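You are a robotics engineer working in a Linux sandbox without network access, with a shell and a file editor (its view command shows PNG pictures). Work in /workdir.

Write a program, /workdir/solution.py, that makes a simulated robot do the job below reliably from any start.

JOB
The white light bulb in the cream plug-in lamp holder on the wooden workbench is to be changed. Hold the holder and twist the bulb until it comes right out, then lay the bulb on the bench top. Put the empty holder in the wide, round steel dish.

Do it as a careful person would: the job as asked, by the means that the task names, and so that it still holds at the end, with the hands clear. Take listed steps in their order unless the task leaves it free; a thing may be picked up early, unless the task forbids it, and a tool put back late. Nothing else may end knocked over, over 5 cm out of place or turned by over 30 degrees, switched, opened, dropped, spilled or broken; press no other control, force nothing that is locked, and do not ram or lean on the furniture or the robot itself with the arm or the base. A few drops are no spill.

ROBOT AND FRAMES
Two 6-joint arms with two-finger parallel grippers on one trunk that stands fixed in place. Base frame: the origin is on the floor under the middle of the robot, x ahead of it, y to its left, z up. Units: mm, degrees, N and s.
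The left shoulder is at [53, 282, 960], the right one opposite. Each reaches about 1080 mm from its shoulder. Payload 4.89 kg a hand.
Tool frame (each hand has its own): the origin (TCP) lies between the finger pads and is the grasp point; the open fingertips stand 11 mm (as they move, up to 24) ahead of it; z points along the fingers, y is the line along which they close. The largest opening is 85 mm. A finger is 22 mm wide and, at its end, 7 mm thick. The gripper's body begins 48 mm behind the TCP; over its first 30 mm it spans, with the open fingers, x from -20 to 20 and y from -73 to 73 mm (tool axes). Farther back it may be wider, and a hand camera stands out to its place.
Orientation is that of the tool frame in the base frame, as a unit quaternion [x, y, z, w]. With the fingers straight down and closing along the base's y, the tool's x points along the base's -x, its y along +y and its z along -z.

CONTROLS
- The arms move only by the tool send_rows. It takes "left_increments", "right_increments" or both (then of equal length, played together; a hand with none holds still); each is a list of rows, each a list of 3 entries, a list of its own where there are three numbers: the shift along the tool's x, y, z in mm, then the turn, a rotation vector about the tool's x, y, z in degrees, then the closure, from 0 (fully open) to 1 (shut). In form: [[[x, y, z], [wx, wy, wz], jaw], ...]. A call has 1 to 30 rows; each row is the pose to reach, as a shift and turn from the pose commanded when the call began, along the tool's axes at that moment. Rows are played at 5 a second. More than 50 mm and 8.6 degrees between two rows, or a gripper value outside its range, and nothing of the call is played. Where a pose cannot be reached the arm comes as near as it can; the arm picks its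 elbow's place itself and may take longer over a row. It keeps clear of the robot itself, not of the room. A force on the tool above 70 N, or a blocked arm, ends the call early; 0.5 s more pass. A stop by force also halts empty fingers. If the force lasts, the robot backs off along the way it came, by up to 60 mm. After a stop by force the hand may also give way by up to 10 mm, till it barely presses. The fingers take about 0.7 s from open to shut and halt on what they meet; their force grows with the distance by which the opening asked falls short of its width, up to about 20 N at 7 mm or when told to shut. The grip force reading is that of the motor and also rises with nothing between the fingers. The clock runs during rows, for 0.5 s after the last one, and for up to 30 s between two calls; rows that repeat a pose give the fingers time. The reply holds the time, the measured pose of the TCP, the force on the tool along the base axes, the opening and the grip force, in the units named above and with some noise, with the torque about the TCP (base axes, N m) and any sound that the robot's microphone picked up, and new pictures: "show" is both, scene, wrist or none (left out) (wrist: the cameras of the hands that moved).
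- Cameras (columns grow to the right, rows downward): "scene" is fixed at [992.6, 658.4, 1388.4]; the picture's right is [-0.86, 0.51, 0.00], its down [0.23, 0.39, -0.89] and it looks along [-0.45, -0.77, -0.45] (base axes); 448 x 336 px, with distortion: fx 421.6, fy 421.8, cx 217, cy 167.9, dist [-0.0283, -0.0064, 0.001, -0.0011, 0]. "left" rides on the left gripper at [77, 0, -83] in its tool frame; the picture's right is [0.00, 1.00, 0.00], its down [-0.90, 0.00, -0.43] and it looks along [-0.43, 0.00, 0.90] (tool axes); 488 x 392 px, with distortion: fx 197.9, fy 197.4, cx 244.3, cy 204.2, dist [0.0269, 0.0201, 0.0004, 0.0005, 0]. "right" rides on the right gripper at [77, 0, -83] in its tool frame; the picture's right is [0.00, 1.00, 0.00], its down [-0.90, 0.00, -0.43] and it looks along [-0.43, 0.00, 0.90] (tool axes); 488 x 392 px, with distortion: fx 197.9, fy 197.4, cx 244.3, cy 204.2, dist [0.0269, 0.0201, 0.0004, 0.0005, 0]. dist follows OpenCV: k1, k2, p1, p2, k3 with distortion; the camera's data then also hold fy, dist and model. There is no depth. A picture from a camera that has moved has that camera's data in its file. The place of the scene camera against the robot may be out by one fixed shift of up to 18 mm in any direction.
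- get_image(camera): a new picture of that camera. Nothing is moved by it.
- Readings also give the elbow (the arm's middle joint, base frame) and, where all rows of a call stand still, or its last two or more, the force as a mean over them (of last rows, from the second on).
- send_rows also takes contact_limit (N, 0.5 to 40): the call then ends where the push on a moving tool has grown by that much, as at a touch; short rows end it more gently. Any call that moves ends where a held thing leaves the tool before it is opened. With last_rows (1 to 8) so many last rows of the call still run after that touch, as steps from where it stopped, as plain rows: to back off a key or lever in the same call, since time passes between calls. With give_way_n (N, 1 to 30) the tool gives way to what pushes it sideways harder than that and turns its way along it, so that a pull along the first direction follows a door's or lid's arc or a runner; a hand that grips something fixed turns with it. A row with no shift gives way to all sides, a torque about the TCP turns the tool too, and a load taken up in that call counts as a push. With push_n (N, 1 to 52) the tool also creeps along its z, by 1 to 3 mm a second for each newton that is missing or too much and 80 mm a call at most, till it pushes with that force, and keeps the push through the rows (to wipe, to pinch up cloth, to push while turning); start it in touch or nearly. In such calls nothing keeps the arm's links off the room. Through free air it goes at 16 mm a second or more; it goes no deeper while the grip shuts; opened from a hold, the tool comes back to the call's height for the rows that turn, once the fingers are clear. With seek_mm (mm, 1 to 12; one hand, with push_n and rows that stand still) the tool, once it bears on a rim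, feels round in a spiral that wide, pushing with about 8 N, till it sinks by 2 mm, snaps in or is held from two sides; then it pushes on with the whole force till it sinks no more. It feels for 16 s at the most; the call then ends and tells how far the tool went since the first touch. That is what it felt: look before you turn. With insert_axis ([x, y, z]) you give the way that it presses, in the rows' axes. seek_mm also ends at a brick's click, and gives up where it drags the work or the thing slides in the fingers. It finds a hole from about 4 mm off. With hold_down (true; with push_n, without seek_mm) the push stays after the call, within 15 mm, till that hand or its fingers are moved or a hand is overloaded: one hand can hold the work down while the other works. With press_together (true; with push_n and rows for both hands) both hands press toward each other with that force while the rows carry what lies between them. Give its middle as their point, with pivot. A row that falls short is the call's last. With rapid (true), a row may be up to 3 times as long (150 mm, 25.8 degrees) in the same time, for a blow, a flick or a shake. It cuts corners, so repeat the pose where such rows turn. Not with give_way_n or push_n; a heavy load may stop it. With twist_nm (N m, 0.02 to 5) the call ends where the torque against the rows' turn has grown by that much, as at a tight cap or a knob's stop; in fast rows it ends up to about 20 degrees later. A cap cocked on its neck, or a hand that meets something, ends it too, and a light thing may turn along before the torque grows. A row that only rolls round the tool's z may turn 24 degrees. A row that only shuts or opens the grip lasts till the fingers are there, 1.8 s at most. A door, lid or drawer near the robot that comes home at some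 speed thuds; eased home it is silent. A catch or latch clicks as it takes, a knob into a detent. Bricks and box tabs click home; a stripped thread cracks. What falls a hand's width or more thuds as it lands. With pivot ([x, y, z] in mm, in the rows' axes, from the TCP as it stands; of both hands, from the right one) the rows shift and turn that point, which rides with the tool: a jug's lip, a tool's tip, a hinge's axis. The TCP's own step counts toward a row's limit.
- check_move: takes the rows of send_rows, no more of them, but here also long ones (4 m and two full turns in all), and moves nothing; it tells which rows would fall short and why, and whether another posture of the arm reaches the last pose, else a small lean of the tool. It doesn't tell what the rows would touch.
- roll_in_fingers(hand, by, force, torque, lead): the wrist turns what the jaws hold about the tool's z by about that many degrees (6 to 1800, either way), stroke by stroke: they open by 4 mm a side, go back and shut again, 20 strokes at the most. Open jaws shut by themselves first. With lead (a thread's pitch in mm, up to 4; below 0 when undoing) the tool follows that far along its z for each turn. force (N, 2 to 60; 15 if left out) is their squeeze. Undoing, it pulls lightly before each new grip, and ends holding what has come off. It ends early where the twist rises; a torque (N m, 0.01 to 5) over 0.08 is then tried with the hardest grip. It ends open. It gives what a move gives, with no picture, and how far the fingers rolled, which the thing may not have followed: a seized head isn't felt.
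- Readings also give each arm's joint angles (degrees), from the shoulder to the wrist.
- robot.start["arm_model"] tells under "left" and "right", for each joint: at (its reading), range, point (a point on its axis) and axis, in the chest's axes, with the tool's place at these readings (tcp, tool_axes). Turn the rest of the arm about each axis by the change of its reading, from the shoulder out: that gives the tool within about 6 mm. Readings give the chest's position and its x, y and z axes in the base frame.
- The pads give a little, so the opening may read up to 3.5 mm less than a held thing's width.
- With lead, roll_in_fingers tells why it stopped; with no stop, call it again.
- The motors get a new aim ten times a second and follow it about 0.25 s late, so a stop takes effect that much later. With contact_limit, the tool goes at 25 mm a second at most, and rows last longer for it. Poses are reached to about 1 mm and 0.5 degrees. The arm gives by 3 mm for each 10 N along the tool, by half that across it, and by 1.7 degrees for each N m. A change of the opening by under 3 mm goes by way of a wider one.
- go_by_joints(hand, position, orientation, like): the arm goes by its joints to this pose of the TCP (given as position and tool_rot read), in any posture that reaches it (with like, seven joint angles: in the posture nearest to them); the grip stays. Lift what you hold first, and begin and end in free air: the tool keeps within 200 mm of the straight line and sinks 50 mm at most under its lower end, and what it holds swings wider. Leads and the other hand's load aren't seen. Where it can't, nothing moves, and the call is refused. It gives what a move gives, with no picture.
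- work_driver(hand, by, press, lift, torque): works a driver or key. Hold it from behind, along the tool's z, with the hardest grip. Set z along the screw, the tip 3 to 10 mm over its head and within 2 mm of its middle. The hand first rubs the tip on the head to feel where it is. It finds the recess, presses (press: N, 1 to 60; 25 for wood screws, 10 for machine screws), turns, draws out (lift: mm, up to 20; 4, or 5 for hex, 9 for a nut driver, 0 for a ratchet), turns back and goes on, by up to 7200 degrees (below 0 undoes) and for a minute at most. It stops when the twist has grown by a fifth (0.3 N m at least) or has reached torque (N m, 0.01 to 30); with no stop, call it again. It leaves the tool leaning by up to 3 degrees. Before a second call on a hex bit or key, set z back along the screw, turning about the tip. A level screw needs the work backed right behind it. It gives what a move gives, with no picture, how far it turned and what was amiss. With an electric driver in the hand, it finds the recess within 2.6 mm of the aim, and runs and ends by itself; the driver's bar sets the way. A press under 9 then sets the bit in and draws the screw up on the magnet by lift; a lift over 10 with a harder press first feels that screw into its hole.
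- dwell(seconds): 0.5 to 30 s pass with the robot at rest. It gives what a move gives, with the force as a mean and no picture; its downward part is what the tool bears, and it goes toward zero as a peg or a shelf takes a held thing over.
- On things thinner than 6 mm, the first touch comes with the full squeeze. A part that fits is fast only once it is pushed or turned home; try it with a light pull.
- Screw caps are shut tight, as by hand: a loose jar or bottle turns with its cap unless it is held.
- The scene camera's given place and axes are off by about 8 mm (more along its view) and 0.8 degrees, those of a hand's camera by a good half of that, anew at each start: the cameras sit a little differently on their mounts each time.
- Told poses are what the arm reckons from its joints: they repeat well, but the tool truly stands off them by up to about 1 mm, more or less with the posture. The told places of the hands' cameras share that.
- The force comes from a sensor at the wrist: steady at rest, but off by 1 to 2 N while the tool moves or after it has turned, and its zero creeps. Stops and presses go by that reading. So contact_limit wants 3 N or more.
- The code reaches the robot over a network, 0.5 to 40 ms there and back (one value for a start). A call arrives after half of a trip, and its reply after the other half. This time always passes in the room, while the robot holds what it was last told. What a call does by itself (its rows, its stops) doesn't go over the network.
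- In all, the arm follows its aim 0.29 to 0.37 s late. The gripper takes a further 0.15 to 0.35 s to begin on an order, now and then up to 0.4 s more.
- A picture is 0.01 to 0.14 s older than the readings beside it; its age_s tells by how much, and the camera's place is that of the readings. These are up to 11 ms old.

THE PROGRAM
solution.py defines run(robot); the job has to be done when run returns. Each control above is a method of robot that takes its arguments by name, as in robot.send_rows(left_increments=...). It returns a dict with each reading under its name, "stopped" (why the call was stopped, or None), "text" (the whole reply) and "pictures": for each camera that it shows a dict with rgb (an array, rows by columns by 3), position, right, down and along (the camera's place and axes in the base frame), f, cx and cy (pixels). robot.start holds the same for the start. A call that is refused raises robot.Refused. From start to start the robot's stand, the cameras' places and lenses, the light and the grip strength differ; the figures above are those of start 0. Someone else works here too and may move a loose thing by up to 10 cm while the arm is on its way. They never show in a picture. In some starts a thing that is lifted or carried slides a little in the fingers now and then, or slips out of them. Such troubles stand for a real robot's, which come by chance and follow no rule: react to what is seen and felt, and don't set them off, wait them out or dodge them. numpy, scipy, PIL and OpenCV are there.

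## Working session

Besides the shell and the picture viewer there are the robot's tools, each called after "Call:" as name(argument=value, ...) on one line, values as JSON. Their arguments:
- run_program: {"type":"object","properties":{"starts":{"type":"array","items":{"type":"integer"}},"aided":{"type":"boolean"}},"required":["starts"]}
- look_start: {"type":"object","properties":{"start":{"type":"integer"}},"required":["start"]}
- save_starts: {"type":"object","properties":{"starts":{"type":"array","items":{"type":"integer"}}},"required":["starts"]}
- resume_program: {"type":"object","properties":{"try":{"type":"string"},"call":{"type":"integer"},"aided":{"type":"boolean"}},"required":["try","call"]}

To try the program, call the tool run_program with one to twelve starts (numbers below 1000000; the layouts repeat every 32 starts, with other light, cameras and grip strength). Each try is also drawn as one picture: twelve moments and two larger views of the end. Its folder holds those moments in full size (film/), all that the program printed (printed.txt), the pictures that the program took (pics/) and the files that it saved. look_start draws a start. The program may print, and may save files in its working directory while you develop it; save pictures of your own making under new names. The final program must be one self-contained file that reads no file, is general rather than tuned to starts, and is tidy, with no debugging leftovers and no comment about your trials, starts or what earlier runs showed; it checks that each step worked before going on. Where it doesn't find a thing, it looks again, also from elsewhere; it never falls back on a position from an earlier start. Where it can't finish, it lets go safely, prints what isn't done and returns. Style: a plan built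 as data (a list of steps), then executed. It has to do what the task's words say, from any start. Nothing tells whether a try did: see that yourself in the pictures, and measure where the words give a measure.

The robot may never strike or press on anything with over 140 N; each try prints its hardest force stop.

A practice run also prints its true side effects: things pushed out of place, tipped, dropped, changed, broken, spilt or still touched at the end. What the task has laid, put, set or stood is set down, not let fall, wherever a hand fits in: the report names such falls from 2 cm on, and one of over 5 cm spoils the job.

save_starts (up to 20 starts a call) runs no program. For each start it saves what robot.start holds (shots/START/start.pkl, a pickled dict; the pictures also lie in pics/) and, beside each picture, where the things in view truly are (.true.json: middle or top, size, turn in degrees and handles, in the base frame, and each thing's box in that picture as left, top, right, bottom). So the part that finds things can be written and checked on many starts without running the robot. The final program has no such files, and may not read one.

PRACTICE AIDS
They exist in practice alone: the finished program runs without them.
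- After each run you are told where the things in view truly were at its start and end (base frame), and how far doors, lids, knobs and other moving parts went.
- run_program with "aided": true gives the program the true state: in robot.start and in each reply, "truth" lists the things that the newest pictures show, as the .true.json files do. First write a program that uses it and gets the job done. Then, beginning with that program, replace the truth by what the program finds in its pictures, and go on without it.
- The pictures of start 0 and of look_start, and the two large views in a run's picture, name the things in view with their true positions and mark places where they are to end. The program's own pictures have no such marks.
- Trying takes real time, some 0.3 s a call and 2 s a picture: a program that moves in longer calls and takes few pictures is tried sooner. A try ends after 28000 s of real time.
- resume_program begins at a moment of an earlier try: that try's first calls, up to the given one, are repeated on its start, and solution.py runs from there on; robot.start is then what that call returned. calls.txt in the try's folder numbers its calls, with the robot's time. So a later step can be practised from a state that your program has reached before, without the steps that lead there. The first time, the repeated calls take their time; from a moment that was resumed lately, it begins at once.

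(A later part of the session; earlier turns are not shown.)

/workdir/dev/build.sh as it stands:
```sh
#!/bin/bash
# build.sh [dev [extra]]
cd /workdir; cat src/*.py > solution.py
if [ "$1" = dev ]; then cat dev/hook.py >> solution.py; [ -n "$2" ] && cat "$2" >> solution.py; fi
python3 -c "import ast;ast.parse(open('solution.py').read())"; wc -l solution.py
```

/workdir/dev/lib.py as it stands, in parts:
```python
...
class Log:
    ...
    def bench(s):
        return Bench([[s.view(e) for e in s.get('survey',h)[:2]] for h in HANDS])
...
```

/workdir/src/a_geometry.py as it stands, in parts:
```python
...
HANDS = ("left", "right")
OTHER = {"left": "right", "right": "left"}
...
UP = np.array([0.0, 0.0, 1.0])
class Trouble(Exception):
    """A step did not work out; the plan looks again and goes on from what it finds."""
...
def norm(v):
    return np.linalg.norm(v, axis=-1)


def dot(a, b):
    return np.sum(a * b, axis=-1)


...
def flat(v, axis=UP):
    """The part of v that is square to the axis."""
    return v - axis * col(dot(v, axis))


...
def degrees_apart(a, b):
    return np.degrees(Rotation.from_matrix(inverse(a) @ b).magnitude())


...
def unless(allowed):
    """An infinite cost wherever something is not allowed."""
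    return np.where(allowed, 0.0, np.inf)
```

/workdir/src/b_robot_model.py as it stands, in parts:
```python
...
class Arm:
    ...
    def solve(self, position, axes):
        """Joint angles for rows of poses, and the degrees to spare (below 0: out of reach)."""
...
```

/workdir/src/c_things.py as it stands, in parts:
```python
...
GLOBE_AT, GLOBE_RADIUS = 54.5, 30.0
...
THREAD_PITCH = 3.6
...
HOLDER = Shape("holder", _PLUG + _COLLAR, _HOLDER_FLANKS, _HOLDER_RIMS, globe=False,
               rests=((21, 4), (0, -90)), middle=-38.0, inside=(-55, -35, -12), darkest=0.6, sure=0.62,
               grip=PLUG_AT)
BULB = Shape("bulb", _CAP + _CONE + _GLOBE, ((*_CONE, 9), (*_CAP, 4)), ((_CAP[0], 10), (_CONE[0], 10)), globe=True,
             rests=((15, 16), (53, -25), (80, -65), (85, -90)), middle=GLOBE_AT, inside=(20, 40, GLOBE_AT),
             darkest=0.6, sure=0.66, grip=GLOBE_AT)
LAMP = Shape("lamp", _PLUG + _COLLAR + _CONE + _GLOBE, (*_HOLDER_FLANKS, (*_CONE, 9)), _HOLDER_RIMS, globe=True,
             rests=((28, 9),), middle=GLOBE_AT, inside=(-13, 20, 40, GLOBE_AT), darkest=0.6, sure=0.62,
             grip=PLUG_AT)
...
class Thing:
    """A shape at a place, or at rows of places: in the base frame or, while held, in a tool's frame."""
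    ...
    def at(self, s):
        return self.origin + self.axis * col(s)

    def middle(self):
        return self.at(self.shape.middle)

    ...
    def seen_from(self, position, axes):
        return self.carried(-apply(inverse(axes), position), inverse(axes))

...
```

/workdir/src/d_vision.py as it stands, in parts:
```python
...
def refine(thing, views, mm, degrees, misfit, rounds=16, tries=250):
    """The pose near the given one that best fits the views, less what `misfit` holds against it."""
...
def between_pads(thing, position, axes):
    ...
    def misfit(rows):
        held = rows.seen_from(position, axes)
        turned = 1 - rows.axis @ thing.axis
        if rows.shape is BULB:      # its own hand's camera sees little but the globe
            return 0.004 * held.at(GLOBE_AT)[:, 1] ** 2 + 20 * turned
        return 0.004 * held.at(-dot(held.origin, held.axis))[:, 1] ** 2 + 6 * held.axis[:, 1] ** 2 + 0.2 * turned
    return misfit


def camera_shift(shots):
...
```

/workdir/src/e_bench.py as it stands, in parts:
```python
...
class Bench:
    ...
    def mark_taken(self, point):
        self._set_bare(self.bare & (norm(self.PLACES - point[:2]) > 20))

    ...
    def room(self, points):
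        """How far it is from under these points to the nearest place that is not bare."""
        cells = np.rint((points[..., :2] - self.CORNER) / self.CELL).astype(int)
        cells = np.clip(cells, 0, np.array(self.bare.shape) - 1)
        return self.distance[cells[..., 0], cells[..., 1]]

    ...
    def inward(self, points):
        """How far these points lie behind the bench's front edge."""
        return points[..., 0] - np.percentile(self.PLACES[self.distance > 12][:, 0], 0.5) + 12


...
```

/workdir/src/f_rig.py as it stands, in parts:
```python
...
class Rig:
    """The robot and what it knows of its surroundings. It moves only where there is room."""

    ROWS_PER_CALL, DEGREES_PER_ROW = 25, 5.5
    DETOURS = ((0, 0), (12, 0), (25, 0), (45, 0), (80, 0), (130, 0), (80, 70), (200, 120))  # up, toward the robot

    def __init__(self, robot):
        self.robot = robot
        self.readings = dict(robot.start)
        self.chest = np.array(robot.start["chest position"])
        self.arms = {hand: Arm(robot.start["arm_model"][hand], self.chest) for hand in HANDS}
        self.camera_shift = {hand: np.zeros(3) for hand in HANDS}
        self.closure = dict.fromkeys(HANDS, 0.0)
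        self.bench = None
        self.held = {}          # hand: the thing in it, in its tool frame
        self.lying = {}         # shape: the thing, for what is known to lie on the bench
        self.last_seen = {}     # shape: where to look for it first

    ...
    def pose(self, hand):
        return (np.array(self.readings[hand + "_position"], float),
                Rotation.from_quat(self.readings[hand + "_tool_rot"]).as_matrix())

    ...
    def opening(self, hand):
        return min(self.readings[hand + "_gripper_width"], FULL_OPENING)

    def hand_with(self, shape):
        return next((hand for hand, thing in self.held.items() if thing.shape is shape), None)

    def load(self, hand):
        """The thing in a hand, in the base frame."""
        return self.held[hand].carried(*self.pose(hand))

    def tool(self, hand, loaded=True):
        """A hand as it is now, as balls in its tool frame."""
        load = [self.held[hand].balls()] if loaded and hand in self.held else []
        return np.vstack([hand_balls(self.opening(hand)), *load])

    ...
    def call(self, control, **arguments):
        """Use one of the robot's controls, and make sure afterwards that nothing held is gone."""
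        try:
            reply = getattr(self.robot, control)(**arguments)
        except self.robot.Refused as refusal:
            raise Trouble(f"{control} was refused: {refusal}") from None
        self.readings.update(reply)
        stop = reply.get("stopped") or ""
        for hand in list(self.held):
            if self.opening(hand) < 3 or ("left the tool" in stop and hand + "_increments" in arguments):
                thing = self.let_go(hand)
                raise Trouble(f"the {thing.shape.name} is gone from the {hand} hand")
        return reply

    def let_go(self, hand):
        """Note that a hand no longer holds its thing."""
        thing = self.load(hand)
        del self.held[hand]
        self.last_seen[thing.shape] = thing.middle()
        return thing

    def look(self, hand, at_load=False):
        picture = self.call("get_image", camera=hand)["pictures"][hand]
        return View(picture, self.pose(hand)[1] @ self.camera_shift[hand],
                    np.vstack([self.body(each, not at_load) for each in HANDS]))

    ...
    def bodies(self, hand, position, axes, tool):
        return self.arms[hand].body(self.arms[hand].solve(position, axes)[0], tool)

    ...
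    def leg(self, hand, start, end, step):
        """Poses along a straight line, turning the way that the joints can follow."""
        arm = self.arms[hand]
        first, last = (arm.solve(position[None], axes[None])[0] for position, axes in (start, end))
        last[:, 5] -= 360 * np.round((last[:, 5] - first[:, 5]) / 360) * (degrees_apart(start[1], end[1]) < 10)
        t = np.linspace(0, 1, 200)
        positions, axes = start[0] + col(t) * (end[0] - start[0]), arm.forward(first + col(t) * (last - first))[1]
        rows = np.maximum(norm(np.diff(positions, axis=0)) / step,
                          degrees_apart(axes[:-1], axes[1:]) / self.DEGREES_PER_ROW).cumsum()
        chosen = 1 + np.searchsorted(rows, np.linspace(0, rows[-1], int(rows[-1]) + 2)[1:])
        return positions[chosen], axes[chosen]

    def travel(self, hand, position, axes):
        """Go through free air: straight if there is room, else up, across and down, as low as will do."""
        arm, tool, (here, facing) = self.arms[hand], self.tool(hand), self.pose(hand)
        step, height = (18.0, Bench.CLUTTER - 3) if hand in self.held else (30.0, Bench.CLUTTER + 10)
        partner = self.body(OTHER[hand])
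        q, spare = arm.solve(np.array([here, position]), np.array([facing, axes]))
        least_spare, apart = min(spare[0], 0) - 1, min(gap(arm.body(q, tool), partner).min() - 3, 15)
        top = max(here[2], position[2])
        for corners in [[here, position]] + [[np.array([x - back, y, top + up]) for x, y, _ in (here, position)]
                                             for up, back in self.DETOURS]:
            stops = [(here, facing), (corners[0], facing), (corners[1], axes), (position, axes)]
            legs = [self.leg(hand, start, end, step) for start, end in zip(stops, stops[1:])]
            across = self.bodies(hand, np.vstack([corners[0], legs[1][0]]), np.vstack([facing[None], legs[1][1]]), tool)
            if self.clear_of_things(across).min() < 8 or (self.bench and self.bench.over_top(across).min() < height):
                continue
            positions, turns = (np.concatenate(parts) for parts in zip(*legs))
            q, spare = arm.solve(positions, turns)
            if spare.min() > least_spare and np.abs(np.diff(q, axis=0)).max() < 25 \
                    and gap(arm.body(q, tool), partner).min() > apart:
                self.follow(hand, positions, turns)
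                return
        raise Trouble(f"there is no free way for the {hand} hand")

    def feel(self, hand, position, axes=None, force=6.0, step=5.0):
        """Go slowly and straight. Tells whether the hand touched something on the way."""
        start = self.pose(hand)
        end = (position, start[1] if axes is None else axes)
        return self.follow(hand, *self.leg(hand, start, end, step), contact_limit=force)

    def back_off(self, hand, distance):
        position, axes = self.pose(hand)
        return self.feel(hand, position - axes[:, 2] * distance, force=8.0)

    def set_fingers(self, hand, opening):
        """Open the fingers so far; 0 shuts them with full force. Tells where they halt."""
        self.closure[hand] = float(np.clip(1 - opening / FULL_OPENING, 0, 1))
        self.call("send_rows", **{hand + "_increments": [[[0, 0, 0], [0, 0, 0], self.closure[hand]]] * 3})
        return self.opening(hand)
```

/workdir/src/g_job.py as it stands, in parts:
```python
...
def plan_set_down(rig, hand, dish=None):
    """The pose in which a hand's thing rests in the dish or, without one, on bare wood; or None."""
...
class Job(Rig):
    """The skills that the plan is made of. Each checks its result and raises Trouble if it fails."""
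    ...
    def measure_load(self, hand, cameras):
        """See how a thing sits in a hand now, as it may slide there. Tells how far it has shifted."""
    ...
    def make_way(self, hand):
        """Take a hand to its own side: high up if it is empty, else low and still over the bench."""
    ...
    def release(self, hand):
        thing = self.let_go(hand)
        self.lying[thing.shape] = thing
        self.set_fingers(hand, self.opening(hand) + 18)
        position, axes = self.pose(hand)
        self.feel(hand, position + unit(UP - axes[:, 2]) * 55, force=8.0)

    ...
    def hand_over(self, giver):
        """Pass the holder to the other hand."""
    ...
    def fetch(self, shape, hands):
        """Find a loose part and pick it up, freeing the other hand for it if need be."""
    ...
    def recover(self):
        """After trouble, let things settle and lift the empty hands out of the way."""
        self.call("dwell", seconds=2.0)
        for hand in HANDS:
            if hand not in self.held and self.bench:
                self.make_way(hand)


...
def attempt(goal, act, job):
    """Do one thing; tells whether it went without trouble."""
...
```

```bash
cd /workdir && sed -n 1,330p src/g_job.py
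```

```text
# ---------------------------------------------------------------- choosing poses

def presenting(held, origin, axis, roll):
    """Tool poses that hold a thing at these places, from above but rolled about its axis."""
    axes = frame(axis, apply(turn(axis, roll), -UP)) @ frame(held.axis, np.array([0.0, 0.0, 1.0])).T
    return origin - apply(axes, held.origin), axes


def width_at(shape, s):
    return 2 * float(shape.radius(s))


def ready_opening(shape, s):
    """How far to open for a grip at this place on a shape's axis."""
    return min(width_at(shape, s) + (25 if shape is BULB else 20), FULL_OPENING)


def plan_view(rig, hands, point, distance, azimuth):
    """A hand and pose for looking down on a point, which then shows clear of the fingers."""
    aside, dip = grid(range(-60, 61, 15), (100, 90, 80, 70, 60))
    axes = pointing(azimuth + aside, dip)
    position = point - apply(axes, CAMERA_AT + distance * heading(180, 78))
    cost = 0.3 * np.abs(aside) + np.abs(dip - 92)
    options = [(total.min(), hand, total.argmin()) for hand in hands
               for total in [cost + rig.hindrance(hand, position, axes, rig.tool(hand), height=60.0, apart=30.0)
                             - 0.05 * SIDE[hand] * point[1]]]
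    total, hand, i = min(options, default=(np.inf, None, None))
    return (hand, position[i], axes[i]) if np.isfinite(total) else None


def plan_grasp(rig, hand, thing):
    """The pose from which a hand best picks a thing up, or None."""
    shape = thing.shape
    azimuth, dip, side, depth = grid(range(0, 360, 12), (89, 85, *range(81, 29, -4)), (-1, 1), (0, 4, 7, 10, 13, 16))
    along = heading(azimuth, -dip)
    axes = frame(along, col(side) * (UP if shape is BULB else thing.axis))
    position = thing.at(shape.grip) - along * col(depth)
    cost = 1.5 * depth + 0.05 * degrees_apart(pointing(0, 90), axes)
    if shape is BULB or abs(thing.axis[2]) > 0.7:
        cost += 0.4 * (90 - dip)
    else:
        lean = np.degrees(np.arcsin(along @ thing.axis))
        cost += 0.5 * np.abs(slope_of(axes[..., 1])) + 0.4 * np.abs(lean - (3 if shape is LAMP else 12)) \
            + 25 * (side < 0) + unless((lean > -8) & (lean < 35))
    ready, shut = hand_balls(ready_opening(shape, shape.grip)), hand_balls(width_at(shape, shape.grip))
    height = 2.5 + max(thing.underside() - rig.bench.height, 0)

    def surcharge(rows):
        p, a = position[rows], axes[rows]
        return (rig.hindrance(hand, p, a, np.vstack([ready, shut]), height, ignore=shape) / 4
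                + rig.hindrance(hand, p - along[rows] * 110, a, ready, height=5.0, ignore=shape)
                + rig.hindrance(hand, p + UP * 40, a, shut, height, ignore=shape)
                + unless(gap(place_balls(ready, p, a), thing.balls()) > 3))

    i = cheapest(cost, surcharge)
    return None if i is None else (position[i], axes[i])


def facing_globe(lamp):
    """The tool pose that takes the globe along the lamp's axis, camera uppermost."""
    return lamp.at(GLOBE_AT), frame(-lamp.axis, UP)


def plan_twisting(rig, hand):
    """A pose in which to hold the lamp, low over bare wood, so that the other hand can roll round it."""
    bench, held, turner = rig.bench, rig.held[hand], OTHER[hand]
    x, y, z, swing, slope, roll = grid(range(640, 1041, 25), range(-350, 351, 25), (70, 80, 95, 115),
                                       (0, 12, 24, 36), (24, 30, 38), (0, 20, 40))
    lamp = Thing(LAMP, np.column_stack([x, y, bench.height + z]), heading(-SIDE[hand] * (90 + swing), slope))
    position, axes = presenting(held, lamp.origin, lamp.axis, SIDE[hand] * roll)
    globe, facing = facing_globe(lamp)
    cost = 0.5 * (globe[:, 2] - bench.height) + 0.1 * np.abs(roll - 20) + 0.03 * norm(position - rig.pose(hand)[0]) \
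        - 0.3 * np.minimum(bench.room(globe), 70) - 0.3 * np.minimum(bench.inward(globe), 110) \
        + unless(bench.inward(globe) > 50) + unless(rig.arms[turner].solve(globe, facing)[1] > 5)

    def surcharge(rows):
        holding = rig.bodies(hand, position[rows], axes[rows], rig.tool(hand, loaded=False))
        return (rig.hindrance(hand, position[rows], axes[rows], rig.tool(hand))
                + rig.hindrance(turner, globe[rows], facing[rows], ROLLING_HAND, partner=holding, apart=12.0)
                + rig.hindrance(turner, lamp.at(GLOBE_AT + 60)[rows], facing[rows], hand_balls(85), partner=holding))

    i = cheapest(cost, surcharge)
    if i is None:
        raise Trouble("there is no pose in which both hands reach the lamp")
    return position[i], axes[i]


def taking(holder, grip, roll):
    """The tool pose that takes a holder at its free end, leaning away from the hand that has it."""
    square = unit(flat(apply(turn(holder.axis, roll), -UP), holder.axis))
    along = unit(square + holder.axis * np.tan(np.radians(-25 if grip == COLLAR_AT else 25)))
    return holder.at(grip) - along * 8, frame(along, holder.axis)


def plan_hand_over(rig, hand, grip):
    """The pose in which a hand offers the holder, and the roll at which the other takes it."""
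    bench, held, taker = rig.bench, rig.held[hand], OTHER[hand]
    x, y, z, swing, roll, spread = grid(range(640, 1001, 25), range(-200, 201, 25), (65, 75, 90, 110, 135),
                                        (-20, 0, 20), (30, 45, 60), (90, 105))
    holder = Thing(HOLDER, np.column_stack([x, y, bench.height + z]), heading(180 + swing))
    position, axes = presenting(held, holder.origin, holder.axis, SIDE[hand] * roll)
    other_roll = SIDE[hand] * (roll - spread)
    goal, facing = taking(holder, grip, other_roll)
    ready = hand_balls(ready_opening(HOLDER, grip))
    cost = 0.5 * z + 0.2 * (np.abs(swing) + np.abs(roll - 45) + spread) + 0.03 * norm(position - rig.pose(hand)[0]) \
        - 0.3 * np.minimum(bench.inward(holder.middle()), 120) + unless(bench.inward(holder.middle()) > 50)

    def surcharge(rows):
        p, a, g, f = position[rows], axes[rows], goal[rows], facing[rows]
        giving = rig.bodies(hand, p, a, hand_balls(rig.opening(hand) + 22))
        return (rig.hindrance(hand, p, a, rig.tool(hand))
                + rig.hindrance(hand, p - a[..., 2] * 60, a, ready, partner=rig.bodies(taker, g, f, ready), apart=4.0)
                + rig.hindrance(taker, g, f, ready, partner=giving, apart=4.0)
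                + rig.hindrance(taker, g - f[..., 2] * 70, f, ready, partner=giving))

    i = cheapest(cost, surcharge)
    if i is None:
        raise Trouble("there is no pose in which the hands can pass the holder")
    return position[i], axes[i], other_roll[i]


def plan_set_down(rig, hand, dish=None):
    """The pose in which a hand's thing rests in the dish or, without one, on bare wood; or None."""
    bench, held = rig.bench, rig.held[hand]
    shape, floor = held.shape, bench.height + (DISH_FLOOR if dish else 0)
    azimuth, dip = grid(range(-180, 180, 10), range(20, 161, 5))
    axes = pointing(azimuth, dip)
    turned = held.carried(np.zeros(3), axes)
    if shape is BULB:       # the globe turns between the pads once the cap has touched
        tilt, lowest = slope_of(turned.axis) - shape.rests[0][1], turned.middle()[:, 2] - GLOBE_RADIUS
        usable = (tilt > -25) & (tilt < 30)
    else:
        tilt = np.min([np.abs(slope_of(turned.axis) - slope) for _, slope in shape.rests], 0)
        lowest, usable = turned.underside(), tilt < 14
    if dish:
        spots = dish.origin[:2] + np.column_stack(grid((-8, 0, 8), (-8, 0, 8)))
    else:
        spots = bench.PLACES[::4, ::4][bench.distance[::4, ::4] > 40]
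    spot, k = (index.astype(int) for index in grid(range(len(spots)), np.flatnonzero(usable)))
    position = np.column_stack([spots[spot] - turned.middle()[k, :2], floor - lowest[k]])
    axes, laid = axes[k], held.carried(position, axes[k])
    cost = 0.6 * np.abs(tilt[k]) + 0.05 * degrees_apart(rig.pose(hand)[1], axes)
    if dish:
        cost += 0.6 * norm(spots[spot] - dish.origin[:2])
    else:
        room = np.min([bench.room(laid.at(s)) - r for s, r in shape.profile], 0)
        cost += 0.03 * norm(position - rig.pose(hand)[0]) - 0.6 * np.minimum(room, 45) + unless(room > 8)
    open_hand = hand_balls(min(rig.opening(hand) + 18, FULL_OPENING))

    def surcharge(rows):
        p, a = position[rows], axes[rows]
        return (rig.hindrance(hand, p, a, open_hand, height=floor - bench.height + 1, ignore=DISH if dish else None)
                + rig.hindrance(hand, p + UP * 60, a, rig.tool(hand), height=5.0)
                + (unless(gap(place_balls(open_hand, p, a), dish.balls()) > 3) if dish else 0))

    i = cheapest(cost, surcharge)
    return None if i is None else (position[i], axes[i])


# ---------------------------------------------------------------- doing the job

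class Job(Rig):
    """The skills that the plan is made of. Each checks its result and raises Trouble if it fails."""

    OUTLINE_FITS = 0.3      # the least match of edges alone for a thing seen from close by
    SURVEYS = (((850, 70), (890, 300)), ((760, 160), (980, 160)), ((820, 480), (960, 420)))     # x, and y outward

    def __init__(self, robot):
        super().__init__(robot)
        self.hints = {}
        self.bulb_out = self.bulb_laid = self.holder_in_dish = self.hands_clear = False

    # looking

    def overview(self, hand, places, azimuth=0.0):
        """Pictures from high above these places, with the poses and openings they were taken at."""
        shots = []
        level = self.bench.height if self.bench else self.chest[2] - 80
        for x, y in places:
            view = plan_view(self, [hand], np.array([x, SIDE[hand] * y, level]), 370.0, azimuth)
            if view:
                self.travel(*view)
                shots.append((self.look(hand), *self.pose(hand), self.opening(hand)))
        return shots

    def survey(self):
        """Calibrate the hand cameras, measure the bench and note where lamp and dish seem to be."""
        pairs = []
        for hand in HANDS:
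            self.camera_shift[hand] = np.zeros(3)
            shots = self.overview(hand, self.SURVEYS[0])
            if len(shots) < 2:
                raise Trouble(f"the {hand} hand cannot look over the bench")
            self.camera_shift[hand] = camera_shift(shots)
            for view, _, axes, _ in shots:
                view.position += axes @ self.camera_shift[hand]
            pairs.append([shot[0] for shot in shots])
        self.bench = Bench(pairs)
        for shape in (LAMP, DISH):
            self.hints[shape] = search(shape, sum(pairs, []), self.bench)
        for dish in self.hints[DISH][:1]:
            if dish.match > DISH.sure:
                self.lying[DISH] = dish

    def close_look(self, point):
        """Pictures of a place from near by and from two sides, by a free hand if one gets there."""
        views, point = [], np.array([*point[:2], self.bench.height + 20])
        for hands in ([hand for hand in HANDS if hand not in self.held], list(self.held)):
            for azimuth in (-35, 35):
                view = plan_view(self, hands, point, 240.0, azimuth)
                if view:
                    self.travel(*view)
                    views.append(self.look(view[0]))
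            if views:
                break
        return views

    def places_to_look(self, shape):
        """Where a thing was last, what the survey hinted at, and then what new overviews suggest."""
        if shape in self.last_seen:
            yield self.last_seen[shape]
        yield from (thing.middle() for thing in self.hints.pop(shape, [])[:3])
        for places in self.SURVEYS:
            for hand in sorted(HANDS, key=lambda each: each in self.held):
                views = [shot[0] for shot in self.overview(hand, places)]
                self.make_way(hand)
                for thing in search(shape, views, self.bench)[:2] if views else ():
                    if thing.match > shape.sure - 0.15:
                        yield thing.middle()

    def find(self, shape):
        for place in self.places_to_look(shape):
            views = self.close_look(place)
            for thing in search(shape, views, self.bench, place)[:1] if views else ():
                if thing.match > shape.sure:
                    self.lying[shape], self.last_seen[shape] = thing, thing.middle()
                    return thing
        raise Trouble(f"the {shape.name} is nowhere to be seen")

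    def still_there(self, thing, hand):
        """A fresh, close measure of a thing that should be lying where it was seen."""
        seen = refine(thing, [self.look(hand)], 5.0, 5.0, resting_on(self.bench.height))
        if seen.match < self.OUTLINE_FITS:
            raise Trouble(f"the {thing.shape.name} is no longer where it was seen")
        self.lying[thing.shape], self.last_seen[thing.shape] = seen, seen.middle()
        return seen

    def measure_load(self, hand, cameras):
        """See how a thing sits in a hand now, as it may slide there. Tells how far it has shifted."""
        views = [self.look(camera, at_load=True) for camera in cameras]
        before, pose = self.load(hand), self.pose(hand)
        fits = [refine(before, views, mm, degrees, between_pads(before, *pose)) for mm, degrees in ((3, 4), (8, 14))]
        seen = max(fits, key=lambda thing: thing.match)
        if seen.match < self.OUTLINE_FITS:
            self.put_aside(hand)
            raise Trouble(f"the {before.shape.name} did not look right in the {hand} hand")
        self.held[hand] = seen.seen_from(*pose)
        return seen.shift_from(before)

    # handling

    def make_way(self, hand):
        """Take a hand to its own side: high up if it is empty, else low and still over the bench."""
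        position, axes = self.pose(hand)
        if hand not in self.held:
            self.closure[hand] = 0.0
            return self.travel(hand, np.array([680.0, SIDE[hand] * 400.0, self.bench.height + 300]), pointing(0, 90))
        x, y, z = grid(range(-90, 91, 30), range(200, 451, 25), range(60, 161, 10))
        goals = np.column_stack([position[0] + x, SIDE[hand] * y, self.bench.height + z])
        cost = 0.5 * z - 0.2 * y + 0.1 * np.abs(x) - 0.3 * np.minimum(self.bench.inward(goals), 120)
        i = cheapest(cost, lambda rows: self.hindrance(hand, goals[rows], np.tile(axes, (len(rows), 1, 1)), self.tool(hand)))
        if i is not None:
            self.travel(hand, goals[i], axes)

    def close_on(self, hand, thing, grip, position, axes):
        """Go the last stretch to a grip and shut the fingers. On a miss, open and draw back."""
        if self.feel(hand, position, axes) and norm(self.pose(hand)[0] - position) > 6:
            self.back_off(hand, 40)
            raise Trouble(f"the {hand} hand met something on its way to the {thing.shape.name}")
        if not -6 < self.set_fingers(hand, 0) - width_at(thing.shape, grip) < 9:
            self.set_fingers(hand, ready_opening(thing.shape, grip))
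            self.back_off(hand, 40)
            raise Trouble(f"the {hand} hand did not get hold of the {thing.shape.name}")

    def pick_up(self, thing, hands):
        """Pick a thing up with the first of these hands that reaches it. Tells whether one did."""
        shape = thing.shape
        for hand in hands:
            if OTHER[hand] not in self.held:
                self.make_way(OTHER[hand])
            grasp = plan_grasp(self, hand, thing)
            if grasp:
                break
        else:
            return False
        self.closure[hand] = 1 - ready_opening(shape, shape.grip) / FULL_OPENING
        position, axes = grasp
        for distance in (110, 45):
            if distance > 100:
                self.travel(hand, position - axes[:, 2] * distance, axes)
            elif self.feel(hand, position - axes[:, 2] * distance, axes):
                raise Trouble(f"the {hand} hand met something over the {shape.name}")
            seen = self.still_there(thing, hand)
            if seen.shift_from(thing) > 12:
                raise Trouble(f"the {shape.name} has shifted")
            position = position + seen.at(shape.grip) - thing.at(shape.grip)
            axes = axes if shape is BULB else frame(axes[:, 2], seen.axis * np.sign(seen.axis @ axes[:, 0]))
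            thing = seen
        self.close_on(hand, thing, shape.grip, position, axes)
        self.held[hand] = self.lying.pop(shape).seen_from(*self.pose(hand))
        self.follow(hand, *self.leg(hand, self.pose(hand), (self.pose(hand)[0] + UP * 36, self.pose(hand)[1]), 9.0))
        self.measure_load(hand, [hand])
        return True

    def lower(self, hand, position):
        """Lower a held thing till it is borne. Tells how far above the expected pose that was."""
        thing = self.load(hand)
        # A bulb lands on its cap, and its globe then comes down in an arc round that.
        way = UP - 0.4 * flat(thing.axis) * (thing.shape is BULB)
        self.feel(hand, position + way * 30)
        self.feel(hand, position - way * 10, force=4.0, step=2.5)
        for _ in range(3):
            if thing.shape is BULB and self.pose(hand)[0][2] > position[2] + 4:
                self.feel(hand, position - way * 3, force=8.0, step=2.5)
        return self.pose(hand)[0][2] - position[2]

    def release(self, hand):
        thing = self.let_go(hand)
        self.lying[thing.shape] = thing
        self.set_fingers(hand, self.opening(hand) + 18)
```

```bash
cd /workdir && sed -n 331,700p src/g_job.py; cat dev/hook.py; cat dev/sh.sh
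```

```text
        position, axes = self.pose(hand)
        self.feel(hand, position + unit(UP - axes[:, 2]) * 55, force=8.0)

    def put_aside(self, hand):
        """Set down whatever a hand holds, on bare wood if there is some in reach, else where it is."""
        pose = plan_set_down(self, hand)
        if pose:
            self.travel(hand, pose[0] + UP * 60, pose[1])
        position = self.pose(hand)[0]
        self.feel(hand, np.array([*position[:2], self.bench.height + 15]), force=4.0, step=3.0)
        self.release(hand)

    def hand_over(self, giver):
        """Pass the holder to the other hand."""
        taker = OTHER[giver]
        self.make_way(taker)
        for _ in range(3):
            held = self.held[giver]
            grip = COLLAR_AT if norm(held.at(COLLAR_AT)) > norm(held.at(PLUG_AT)) else PLUG_AT
            *pose, roll = plan_hand_over(self, giver, grip)
            self.travel(giver, *pose)
            if self.measure_load(giver, [giver]) < 5:
                break
        position, axes = taking(self.load(giver), grip, roll)
        self.closure[taker] = 1 - ready_opening(HOLDER, grip) / FULL_OPENING
        self.travel(taker, position - axes[:, 2] * 70, axes)
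        self.measure_load(giver, HANDS)
        holder = self.load(giver)
        self.close_on(taker, holder, grip, *taking(holder, grip, roll))
        self.let_go(giver)
        self.held[taker] = holder.seen_from(*self.pose(taker))
        self.set_fingers(giver, self.opening(giver) + 22)
        self.back_off(giver, 60)
        self.make_way(giver)

    # the steps of the plan

    def take_lamp(self):
        lamp = self.find(LAMP)
        if not self.pick_up(lamp, sorted(HANDS, key=lambda hand: -SIDE[hand] * lamp.at(PLUG_AT)[1])):
            raise Trouble("neither hand reaches the lamp")

    def twist_bulb_out(self):
        keeper = self.hand_with(LAMP)
        turner = OTHER[keeper]
        self.make_way(turner)
        for _ in range(3):
            self.travel(keeper, *plan_twisting(self, keeper))
            if self.measure_load(keeper, [keeper]) < 5:
                break
        position, axes = facing_globe(self.load(keeper))
        self.travel(turner, position - axes[:, 2] * 60, axes)
        self.measure_load(keeper, HANDS)
        lamp = self.load(keeper)
        self.close_on(turner, lamp, GLOBE_AT, *facing_globe(lamp))
        in_turner = lamp.seen_from(*self.pose(turner))
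        for _ in range(3):
            reply = self.call("roll_in_fingers", hand=turner, by=-1080, force=20, lead=-THREAD_PITCH)
            if self.set_fingers(turner, 0) < GLOBE_RADIUS or "come off" in reply["text"]:
                break
        drawn = self.opening(turner) > GLOBE_RADIUS and not self.back_off(turner, 28) \
            and self.opening(turner) > GLOBE_RADIUS
        if not drawn:
            self.set_fingers(turner, FULL_OPENING)
            self.back_off(turner, 60)
            views = [self.look(hand, at_load=True) for hand in HANDS]
            bulb = refine(Thing(BULB, lamp.at(3), lamp.axis), views, 4.0, 3.0, lambda rows: 0.0)
            if bulb.match > self.OUTLINE_FITS:
                raise Trouble("the bulb is still in the holder")
        self.bulb_out, self.last_seen[BULB] = True, lamp.at(GLOBE_AT)
        self.held[keeper].shape = HOLDER
        if not drawn:
            raise Trouble("the bulb is neither in the holder nor in the hand")
        self.held[turner] = Thing(BULB, in_turner.origin, np.array([0.0, 0.0, -1.0]))
        for hand in HANDS:
            self.measure_load(hand, [hand])

    def fetch(self, shape, hands):
        """Find a loose part and pick it up, freeing the other hand for it if need be."""
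        for hand in list(self.held):
            self.make_way(hand)
        thing = self.find(shape)
        if self.pick_up(thing, [hand for hand in hands if hand not in self.held]):
            return
        busy = self.hand_with(HOLDER)
        if busy:
            self.hand_over(busy)
            self.make_way(OTHER[busy])
        if not (busy and self.pick_up(thing, [busy])):
            raise Trouble(f"no hand reaches the {shape.name}")

    def lay_bulb(self):
        if not self.hand_with(BULB):
            self.fetch(BULB, HANDS)
        hand = self.hand_with(BULB)
        self.make_way(OTHER[hand])
        for _ in range(3):
            pose = plan_set_down(self, hand)
            if pose is None:
                raise Trouble("there is no bare place for the bulb in reach")
            self.travel(hand, pose[0] + UP * 60, pose[1])
            if self.measure_load(hand, [hand]) < 8:
                break
        if self.lower(hand, pose[0]) > 8:
            self.bench.mark_taken(self.load(hand).middle())
            raise Trouble("the bulb met something above the bench top")
        self.release(hand)
        bulb = self.find(BULB)
        if bulb.middle()[2] > self.bench.height + GLOBE_RADIUS + 9 or slope_of(bulb.axis) < -10:
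            raise Trouble("the bulb is not lying flat on the bench top")
        self.bulb_laid = True

    def put_holder_in_dish(self):
        dish = self.lying.get(DISH) or self.find(DISH)
        if not self.hand_with(HOLDER):
            self.fetch(HOLDER, sorted(HANDS, key=lambda hand: -SIDE[hand] * dish.origin[1]))
        hand = self.hand_with(HOLDER)
        if plan_set_down(self, hand, dish) is None:
            self.hand_over(hand)
            hand = OTHER[hand]
        for _ in range(4):
            pose = plan_set_down(self, hand, dish)
            if pose is None:
                raise Trouble("the dish is out of reach")
            self.travel(hand, pose[0] + UP * 60, pose[1])
            slid = self.measure_load(hand, [hand])
            aimed_at = self.lying.pop(DISH)
            dish = self.still_there(aimed_at, hand)
            if slid < 5 and dish.shift_from(aimed_at) < 5:
                break
        if not -9 < self.lower(hand, pose[0]) < 9:
            self.feel(hand, pose[0] + UP * 60, force=10.0)
            del self.lying[DISH]
            raise Trouble("the holder did not come down on the floor of the dish")
        self.release(hand)
        views = self.close_look(dish.origin)
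        dish = refine(dish, views, 4.0, 2.0, resting_on(self.bench.height))
        if dish.match < self.OUTLINE_FITS or not any(
                holder.match > HOLDER.sure for holder in search(HOLDER, views, self.bench, dish.origin, 45.0)):
            raise Trouble("the holder is not seen in the dish")
        self.holder_in_dish = True

    def withdraw(self):
        for hand in HANDS:
            if hand in self.held:
                self.put_aside(hand)
            self.make_way(hand)
        self.hands_clear = True

    def recover(self):
        """After trouble, let things settle and lift the empty hands out of the way."""
        self.call("dwell", seconds=2.0)
        for hand in HANDS:
            if hand not in self.held and self.bench:
                self.make_way(hand)


# ---------------------------------------------------------------- the plan

@dataclass(frozen=True)
class Step:
    goal: str
    act: Callable[[Job], None]
    done: Callable[[Job], bool]


PLAN = [
    Step("look over the bench", Job.survey, lambda job: job.bench is not None),
    Step("take the lamp by its holder", Job.take_lamp, lambda job: job.bulb_out or bool(job.hand_with(LAMP))),
    Step("twist the bulb right out", Job.twist_bulb_out, lambda job: job.bulb_out),
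    Step("lay the bulb on the bench top", Job.lay_bulb, lambda job: job.bulb_laid),
    Step("put the holder in the dish", Job.put_holder_in_dish, lambda job: job.holder_in_dish),
    Step("take the hands clear", Job.withdraw, lambda job: job.hands_clear),
]
MOST_TROUBLES = 12


def attempt(goal, act, job):
    """Do one thing; tells whether it went without trouble."""
    try:
        act(job)
        return True
    except Trouble as trouble:
        print(f"{goal}: {trouble}")
        return False


def run(robot):
    """Always do the first step that is not done, so that a lost thing sends the job back to it."""
    job, troubles = Job(robot), 0
    while troubles < MOST_TROUBLES:
        step = next((step for step in PLAN if not step.done(job)), None)
        if step is None:
            print("Done: the bulb lies on the bench top and the empty holder is in the dish.")
            return
        if not attempt(step.goal, step.act, job):
            troubles += 1
            attempt("recover", Job.recover, job)
    for _ in range(3):
        if job.bench and not job.hands_clear:
            attempt("let go safely", Job.withdraw, job)
    print("Not done: " + "; ".join(step.goal for step in PLAN if not step.done(job)) + ".")

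# ======== development hook
import pickle as _pk, time as _tm, traceback as _tb
np.set_printoptions(precision=1,suppress=True,linewidth=200)
_LOG=[];_TXT=[];_TR={};_J=[None]
_N={'lamp':('plug-in lamp holder',-40.),'holder':('plug-in lamp holder',-40.),'bulb':('light bulb',35.),'dish':('steel parts dish',21.)}
def _p(*a): _TXT.append('%6.1f '%_J[0].readings.get('time_s',0)+' '.join(str(x) for x in a))
def _err(t):
    n,s=_N[t.shape.name]
    e='' if n not in _TR else ' err %s'%(t.at(s)-np.array(_TR[n]['centre']))
    return '%s m=%.2f at %s az %.0f sl %.0f%s'%(t.shape.name,t.match,t.at(s),np.degrees(np.arctan2(t.axis[1],t.axis[0])),slope_of(t.axis),e)
_call=Rig.call
def _c(self,control,**a):
    _J[0]=self
    try: return _call(self,control,**a)
    finally:
        r=self.readings; _J.append(0)
        for t in r.get('truth') or []: _TR[t['name']]=t
        tag='/'.join(f.name for f in _tb.extract_stack() if f.name in Job.__dict__ or f.name in('travel','feel','back_off','set_fingers'))
        if control=='get_image':
            _LOG.append(dict(tag=tag,cam=a['camera'],pic=r['pictures'][a['camera']],state={k:v for k,v in r.items() if k not in('pictures','text')},held={h:(t.shape.name,t.origin,t.axis) for h,t in self.held.items()},shift=dict(self.camera_shift)))
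            _p('#%d PIC'%(len(_J)-1),len(_LOG)-1,tag,a['camera'],[(t['name'][-6:],t['centre'],t.get('tilt')) for t in r.get('truth') or [] if t['name'] in ('plug-in lamp holder','light bulb','steel parts dish')])
        else:
            h='left' if 'left_increments' in a or a.get('hand')=='left' else 'right'; P,R=self.pose(h)
            _p('#%d'%(len(_J)-1),control[:4],tag,h,len(a.get(h+'_increments',[])),P,'z',np.round(R[:,2]*10),'w',r[h+'_gripper_width'],'q',self.joints(h).round(),'F',r.get(h+'_wrist_force'),(r.get('stopped') or '')[:90],r['text'][r['text'].find('sound'):][:80].replace('\n',' ') if 'sound' in r['text'] else '')
Rig.call=_c
_search,_refine,_cs=search,refine,camera_shift
_in=[0]
def search(shape,views,*a,**k):
    t=_tm.time(); _in[0]=1; F=_search(shape,views,*a,**k); _in[0]=0
    _p('SEARCH %.1fs'%(_tm.time()-t),' | '.join(_err(f) for f in F[:3])); return F
def refine(*a,**k):
    f=_refine(*a,**k)
    if not _in[0]: _p('FIT',_err(f))
    return f
def camera_shift(s):
    x=_cs(s); _p('SHIFT',x); return x
def _timed(n):
    f=globals()[n]
    def g(*a,**k):
        t=_tm.time(); r=f(*a,**k); _p('PLAN',n,'%.1fs'%(_tm.time()-t),None if r is None else r[0]); return r
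    globals()[n]=g
for _n in('plan_grasp','plan_twisting','plan_hand_over','plan_set_down'): _timed(_n)
_att=attempt
def attempt(goal,act,job):
    _J[0]=job; _p('STEP',goal,'bench',job.bench and job.bench.height); ok=_att(goal,act,job); _p('OK' if ok else 'TROUBLE'); return ok
_run=run
def run(robot):
    try: _run(robot)
    finally:
        open('full.txt','w').write('\n'.join(_TXT)+'\n'); b=_J[0].bench
        _pk.dump(dict(log=_LOG,start=robot.start,bench=b and (b.height,b.bare)),open('log.pkl','wb'))
#!/bin/bash
# sh.sh run [from-line] : compact log
tail -n +${2:-1} /workdir/runs/$1/full.txt | sed -e "s/('s dish[^)]*), //; s/the force on the tool changed.*/TOUCH/; s/stopped in row/row/; s/ send / /; s/  */ /g; s/\[ /[/g; s/\. / /g; s/\.0//g" | cut -c1-${3:-190}
```

```bash
cd /workdir && ls runs runs/011_start13 && grep -rh "left the tool" runs/*/calls.txt runs/*/printed.txt runs/*/full.txt 2>/dev/null | cut -c1-300 | head; cat dev/lib.py; cat dev/lm.py; cat runs/011_start13/printed.txt
```

```text
runs:
002_start1
004_start0
005_start1
006_start1
007_start3
008_start2
009_start10
009_start11
009_start4
009_start5
009_start6
009_start7
009_start8
009_start9
010_start12
011_start13

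runs/011_start13:
calls.txt
film
film.png
full.txt
log.pkl
pics
printed.txt
solution.py
LOST stopped in row 1 (left hand): the held thing left the tool; the commanded pose is now the measured one
LOST stopped in row 7 (left hand): the held thing left the tool; the commanded pose is now the measured one
left -> [903. 230. 950.] err [ 65.8 -83.6  -0.8] 23.3 stopped in row 1 (left hand): the held thing left the tool; the commanded pose is now the measured one w 0.0 F [-0.3, -0.6, -0.5] q [6.0, 59.5, 0.0, 35.9, 115.5, 79.8, 100.5]
STOP stopped in row 1 (left hand): the held thing left the tool; the commanded pose is now the measured one
LOST stopped in row 1 (left hand): the held thing left the tool; the commanded pose is now the measured one
left -> [903. 230. 950.] err [ 7.3 -8.   0.6] 2.4 stopped in row 7 (left hand): the held thing left the tool; the commanded pose is now the measured one w 0.0 F [-0.1, -1.0, 1.9] q [-3.9, 45.4, 0.0, 67.0, 134.0, 59.6, 80.3]
STOP stopped in row 7 (left hand): the held thing left the tool; the commanded pose is now the measured one
LOST stopped in row 7 (left hand): the held thing left the tool; the commanded pose is now the measured one
  50.5 #22 send twist_bulb_out/make_way/travel right 4 [ 680.  -399.6 1178.2] z [ -0.   0. -10.] w 85.2 q [-11.  16.  66.  82.  90. -11.] F [0.2, -0.3, -0.2] stopped in row 1 (left hand): the held thing left the tool; the commanded pose is now the  
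import glob,pickle,sys,time,numpy as np
np.set_printoptions(precision=1,suppress=True,linewidth=200)
for _f in sorted(glob.glob('/workdir/src/*.py')): exec(compile(open(_f).read(),_f,'exec'))
HN,BN,DN='plug-in lamp holder','light bulb','steel parts dish'
SH={s.name:s for s in (LAMP,HOLDER,BULB,DISH)}
class Log:
    def __init__(s,run):
        d=pickle.load(open(f'/workdir/runs/{run}/log.pkl','rb')); s.log=d['log']; s.start=d['start']; s.d=d
        s.arms={h:Arm(s.start['arm_model'][h],np.array(s.start['chest position'])) for h in HANDS}
        s.shift=s.log[-1].get('shift') or {h:np.zeros(3) for h in HANDS}
    def pose(s,st,h): return np.array(st[h+'_position'],float),Rotation.from_quat(st[h+'_tool_rot']).as_matrix()
    def balls(s,st):
        out=[]
        for h in HANDS:
            q=np.array(st[h+'_joint angles'])[Arm.JOINTS][None]
            out+= [s.arms[h].forward(q)[2][0],place_balls(hand_balls(min(85,st[h+'_gripper_width'])),*s.pose(st,h))]
        return np.vstack(out)
    def view(s,e):
        return View(e['pic'],s.pose(e['state'],e['cam'])[1]@s.shift[e['cam']],s.balls(e['state']))
    def get(s,tag,cam=None): return [e for e in s.log if tag in e['tag'] and cam in (None,e['cam'])]
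    def truth(s,e,n):
        t=[t for t in e['state'].get('truth',[]) if t['name']==n]; return np.array(t[0]['centre']) if t else None
    def shots(s,h):
        E=s.get('survey',h)[:2]
        return [(s.view(e),*s.pose(e['state'],h),e['state'][h+'_gripper_width']) for e in E]
    def calibrate(s):
        for h in HANDS: s.shift[h]=np.zeros(3); s.shift[h]=camera_shift(s.shots(h))
    def bench(s):
        return Bench([[s.view(e) for e in s.get('survey',h)[:2]] for h in HANDS])
def draw(view,things,sc=2,crop=None,mask=False):
    im=cv2.resize(view.picture['rgb'][:,:,::-1].copy(),None,fx=sc,fy=sc,interpolation=cv2.INTER_CUBIC)
    if mask: im[cv2.resize(view.depth,None,fx=sc,fy=sc,interpolation=0)<5000,2]=140
    for t in things:
        p,_=outline(t.shape,t.origin[None],t.axis[None],view.position); seen=in_sight(t,p[0],view); u,v=view.project(p[0])
        for a,b in zip(u[seen],v[seen]): cv2.circle(im,(int((a+.5)*sc),int((b+.5)*sc)),max(1,int(sc/3)),(0,255,0),-1)
    if crop:
        t=things[0]; u,v=view.project(t.at(0 if t.shape is not HOLDER else -30.)[None]); r=int(crop*sc)
        im=cv2.copyMakeBorder(im,r,r,r,r,0); x,y=int(np.clip(u[0],0,487)*sc),int(np.clip(v[0],0,391)*sc); im=im[y:y+2*r,x:x+2*r].copy()
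    return im
def tile(T,cols,name='m'):
    h=max(t.shape[0] for t in T); w=max(t.shape[1] for t in T)
    T=[cv2.copyMakeBorder(t,0,h-t.shape[0],0,w-t.shape[1],0) for t in T]
    while len(T)%cols: T.append(T[0]*0)
    cv2.imwrite(f'/workdir/dev/{name}.png',np.vstack([np.hstack(T[k:k+cols]) for k in range(0,len(T),cols)]))
import sys,pickle,cv2,numpy as np
# lm.py run cols scale tag...
L=pickle.load(open(sys.argv[1]+'/log.pkl','rb'))['log']; cols=int(sys.argv[2]); sc=float(sys.argv[3]); tags=sys.argv[4:]
T=[]
for i,e in enumerate(L):
    if tags and e['tag'] not in tags and str(i) not in tags: continue
    im=cv2.resize(e['pic']['rgb'][:,:,::-1].copy(),(int(488*sc),int(392*sc)),interpolation=cv2.INTER_CUBIC)
    cv2.putText(im,f"{i} {e['tag']} {e['cam']}",(5,18),0,0.55,(0,255,255),1); T.append(im)
while len(T)%cols: T.append(T[0]*0)
cv2.imwrite('dev/m.png',np.vstack([np.hstack(T[k:k+cols]) for k in range(0,len(T),cols)]))
twist the bulb right out: the lamp is gone from the left hand
recover: there is no free way for the left hand
Done: the bulb lies on the bench top and the empty holder is in the dish.
```

```bash
cd /workdir && python3 - <<'EOF'
import re
def sub(path, old, new, n=1):
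    s=open(path).read()
    assert s.count(old)==n, (path, old, s.count(old))
    open(path,'w').write(s.replace(old,new))
f='src/f_rig.py'
sub(f,'''    DETOURS = ((0, 0), (12, 0), (25, 0), (45, 0), (80, 0), (130, 0), (80, 70), (200, 120))  # up, toward the robot
''','''    DETOURS = ((12, 0), (25, 0), (45, 0), (80, 0), (130, 0), (80, 70), (130, 120), (200, 0), (200, 120),
               (300, 160))      # up from the lower end of a way, and toward the robot
''')
sub(f,'''        self.held = {}          # hand: the thing in it, in its tool frame
''','''        self.held = {}          # hand: the thing in it, in its tool frame
        self.gripped_at = {}    # hand: the opening at which it took hold of that
''')
sub(f,'''            if self.opening(hand) < 3 or ("left the tool" in stop and hand + "_increments" in arguments):
                thing = self.let_go(hand)
                raise Trouble(f"the {thing.shape.name} is gone from the {hand} hand")
        return reply
''','''            if self.opening(hand) < 0.65 * self.gripped_at[hand] or f"({hand} hand): the held thing left" in stop:
                raise Trouble(f"the {self.let_go(hand).shape.name} is gone from the {hand} hand")
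        return reply

    def take_hold(self, hand, thing):
        """Note that a hand has shut on a thing."""
        self.lying.pop(thing.shape, None)
        self.held[hand], self.gripped_at[hand] = thing.seen_from(*self.pose(hand)), self.opening(hand)
''')
sub(f,'''        top = max(here[2], position[2])
        for corners in [[here, position]] + [[np.array([x - back, y, top + up]) for x, y, _ in (here, position)]
                                             for up, back in self.DETOURS]:
            stops = [(here, facing), (corners[0], facing), (corners[1], axes), (position, axes)]
            legs = [self.leg(hand, start, end, step) for start, end in zip(stops, stops[1:])]
            across = self.bodies(hand, np.vstack([corners[0], legs[1][0]]), np.vstack([facing[None], legs[1][1]]), tool)
''','''        low = min(here[2], position[2])
        for corners in [[here, position]] + [[np.array([x - back, y, max(z, low + up)]) for x, y, z in (here, position)]
                                             for up, back in self.DETOURS]:
            stops = [(here, facing), (corners[0], facing), (corners[1], axes), (position, axes)]
            legs = [self.leg(hand, start, end, step) for start, end in zip(stops, stops[1:])]
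            across = self.bodies(hand, np.vstack([corners[0], legs[1][0]]), np.vstack([facing[None], legs[1][1]]), tool)
''')
sub(f,'''        chosen = 1 + np.searchsorted(rows, np.linspace(0, rows[-1], int(rows[-1]) + 2)[1:])
''','''        chosen = 1 + np.searchsorted(rows, np.linspace(0, rows[-1], int(rows[-1] + 1.9))[1:])
''')
sub(f,'''            if spare.min() > least_spare and np.abs(np.diff(q, axis=0)).max() < 25 \\
''','''            if spare.min() > least_spare and np.abs(np.diff(q, axis=0)).max(initial=0) < 25 \\
''')
sub(f,'''        arm, tool, (here, facing) = self.arms[hand], self.tool(hand), self.pose(hand)
''','''        arm, tool, (here, facing) = self.arms[hand], self.tool(hand), self.pose(hand)
        if norm(position - here) < 3 and degrees_apart(facing, axes) < 1.5:
            return
''')
f='src/d_vision.py'
sub(f,'''        held = rows.seen_from(position, axes)
        turned = 1 - rows.axis @ thing.axis
        if rows.shape is BULB:      # its own hand's camera sees little but the globe
            return 0.004 * held.at(GLOBE_AT)[:, 1] ** 2 + 20 * turned
        return 0.004 * held.at(-dot(held.origin, held.axis))[:, 1] ** 2 + 6 * held.axis[:, 1] ** 2 + 0.2 * turned
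''','''        held = rows.seen_from(position, axes)
        turned = 1 - rows.axis @ thing.axis
        if rows.shape is BULB:      # its own hand's camera sees little but the globe
            gripped, askew = held.at(GLOBE_AT), 20 * turned
        else:
            gripped, askew = flat(held.origin, held.axis), 6 * held.axis[:, 1] ** 2 + 0.2 * turned
        return 0.004 * (gripped[:, 1] ** 2 + np.maximum(norm(gripped) - 24, 0) ** 2) + askew
''')
EOF
grep -n "held\[" src/g_job.py
```

```text
66:    bench, held, turner = rig.bench, rig.held[hand], OTHER[hand]
97:    bench, held, taker = rig.bench, rig.held[hand], OTHER[hand]
124:    bench, held = rig.bench, rig.held[hand]
257:        self.held[hand] = seen.seen_from(*pose)
310:        self.held[hand] = self.lying.pop(shape).seen_from(*self.pose(hand))
348:            held = self.held[giver]
361:        self.held[taker] = holder.seen_from(*self.pose(taker))
401:        self.held[keeper].shape = HOLDER
404:        self.held[turner] = Thing(BULB, in_turner.origin, np.array([0.0, 0.0, -1.0]))
```

```bash
cd /workdir && cat > dev/ed.py <<'EOF'
def sub(path, old, new, n=1):
    s=open('/workdir/src/'+path).read()
    assert s.count(old)==n, (path, old, s.count(old))
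    open('/workdir/src/'+path,'w').write(s.replace(old,new))
def between(path, a, b, new):
    s=open('/workdir/src/'+path).read()
    assert s.count(a)==1,(a,s.count(a)); i=s.index(a); j=s.index(b,i)
    open('/workdir/src/'+path,'w').write(s[:i]+new+s[j:])
EOF
cd dev && python3 - <<'EOF'
from ed import *
f='g_job.py'
sub(f,'''        self.held[hand] = self.lying.pop(shape).seen_from(*self.pose(hand))
''','''        self.take_hold(hand, thing)
''')
sub(f,'''        self.held[taker] = holder.seen_from(*self.pose(taker))
''','''        self.take_hold(taker, holder)
''')
between(f,'''        in_turner = lamp.seen_from(*self.pose(turner))
''','''    def fetch(self''','''        for _ in range(3):
            if "come off" in self.call("roll_in_fingers", hand=turner, by=-1080, force=20, lead=-THREAD_PITCH)["text"]:
                break
        self.last_seen[BULB] = lamp.at(GLOBE_AT)
        if self.set_fingers(turner, 0) < GLOBE_RADIUS or self.back_off(turner, 28) \\
                or self.opening(turner) < GLOBE_RADIUS:
            raise Trouble("the bulb did not come away with the hand")
        position, axes = self.pose(turner)
        self.take_hold(turner, Thing(BULB, position + axes[:, 2] * GLOBE_AT, -axes[:, 2]))
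        self.bulb_out, self.held[keeper].shape = True, HOLDER
        for hand in HANDS:
            self.measure_load(hand, [hand])

''')
between(f,'''    def put_aside(self, hand):''','''    def hand_over(self''','''    def sink(self, hand):
        """Go straight down till the hand, or what is in it, is borne."""
        self.feel(hand, np.array([*self.pose(hand)[0][:2], self.bench.height + 15]), force=4.0, step=3.0)

    def put_aside(self, hand):
        """Set down whatever a hand holds, on bare wood if there is some in reach, else where it is."""
        pose = plan_set_down(self, hand)
        if pose:
            self.travel(hand, pose[0] + UP * 60, pose[1])
        self.sink(hand)
        self.release(hand)

    def get_free(self, hand):
        """Take away a hand that should be empty, first setting down anything that it may still pinch."""
        if self.closure[hand] == 1 and self.opening(hand) > 8:
            if OTHER[hand] not in self.held or norm(self.pose(hand)[0] - self.pose(OTHER[hand])[0]) > 150:
                self.sink(hand)
            self.set_fingers(hand, self.opening(hand) + 22)
        position, axes = self.pose(hand)
        if position[2] < self.bench.height + 180 \\
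                and self.arms[hand].solve((position - axes[:, 2] * 50)[None], axes[None])[1] > 0:
            self.back_off(hand, 50)
        self.make_way(hand)

''')
between(f,'''    def recover(self):''','''

# ---------------------------------------------------------------- the plan''','''    def recover(self):
        """After trouble: let things settle, free the empty hands, see whether the bulb is in the holder."""
        self.call("dwell", seconds=2.0)
        for hand in HANDS:
            if hand not in self.held and self.bench:
                self.get_free(hand)
        keeper = self.hand_with(LAMP) or self.hand_with(HOLDER)
        if keeper and not (self.bulb_laid or self.hand_with(BULB)):
            holder = self.load(keeper)
            bulb = refine(Thing(BULB, holder.at(3), holder.axis), [self.look(keeper, at_load=True)], 4.0, 3.0,
                          lambda rows: 0.002 * norm(flat(rows.origin - holder.origin, holder.axis)) ** 2)
            self.bulb_out = bulb.match < self.OUTLINE_FITS
            self.held[keeper].shape = HOLDER if self.bulb_out else LAMP
''')
sub(f,'''            troubles += 1
            attempt("recover", Job.recover, job)
''','''            troubles += 1
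            for _ in range(2):
                if attempt("recover", Job.recover, job):
                    break
''')
sub(f,'''        self.bulb_laid = True
''','''        self.bench.mark_taken(bulb.middle())
        self.bulb_laid = True
''')
sub(f,'''        - 0.3 * np.minimum(bench.inward(holder.middle()), 120) + unless(bench.inward(holder.middle()) > 50)
''','''        - 0.3 * np.minimum(bench.room(holder.middle()), 70) - 0.3 * np.minimum(bench.inward(holder.middle()), 120) \\
        + unless(bench.inward(holder.middle()) > 50)
''')
EOF
cd ..; dev/build.sh dev
```

```text
1446 solution.py
```

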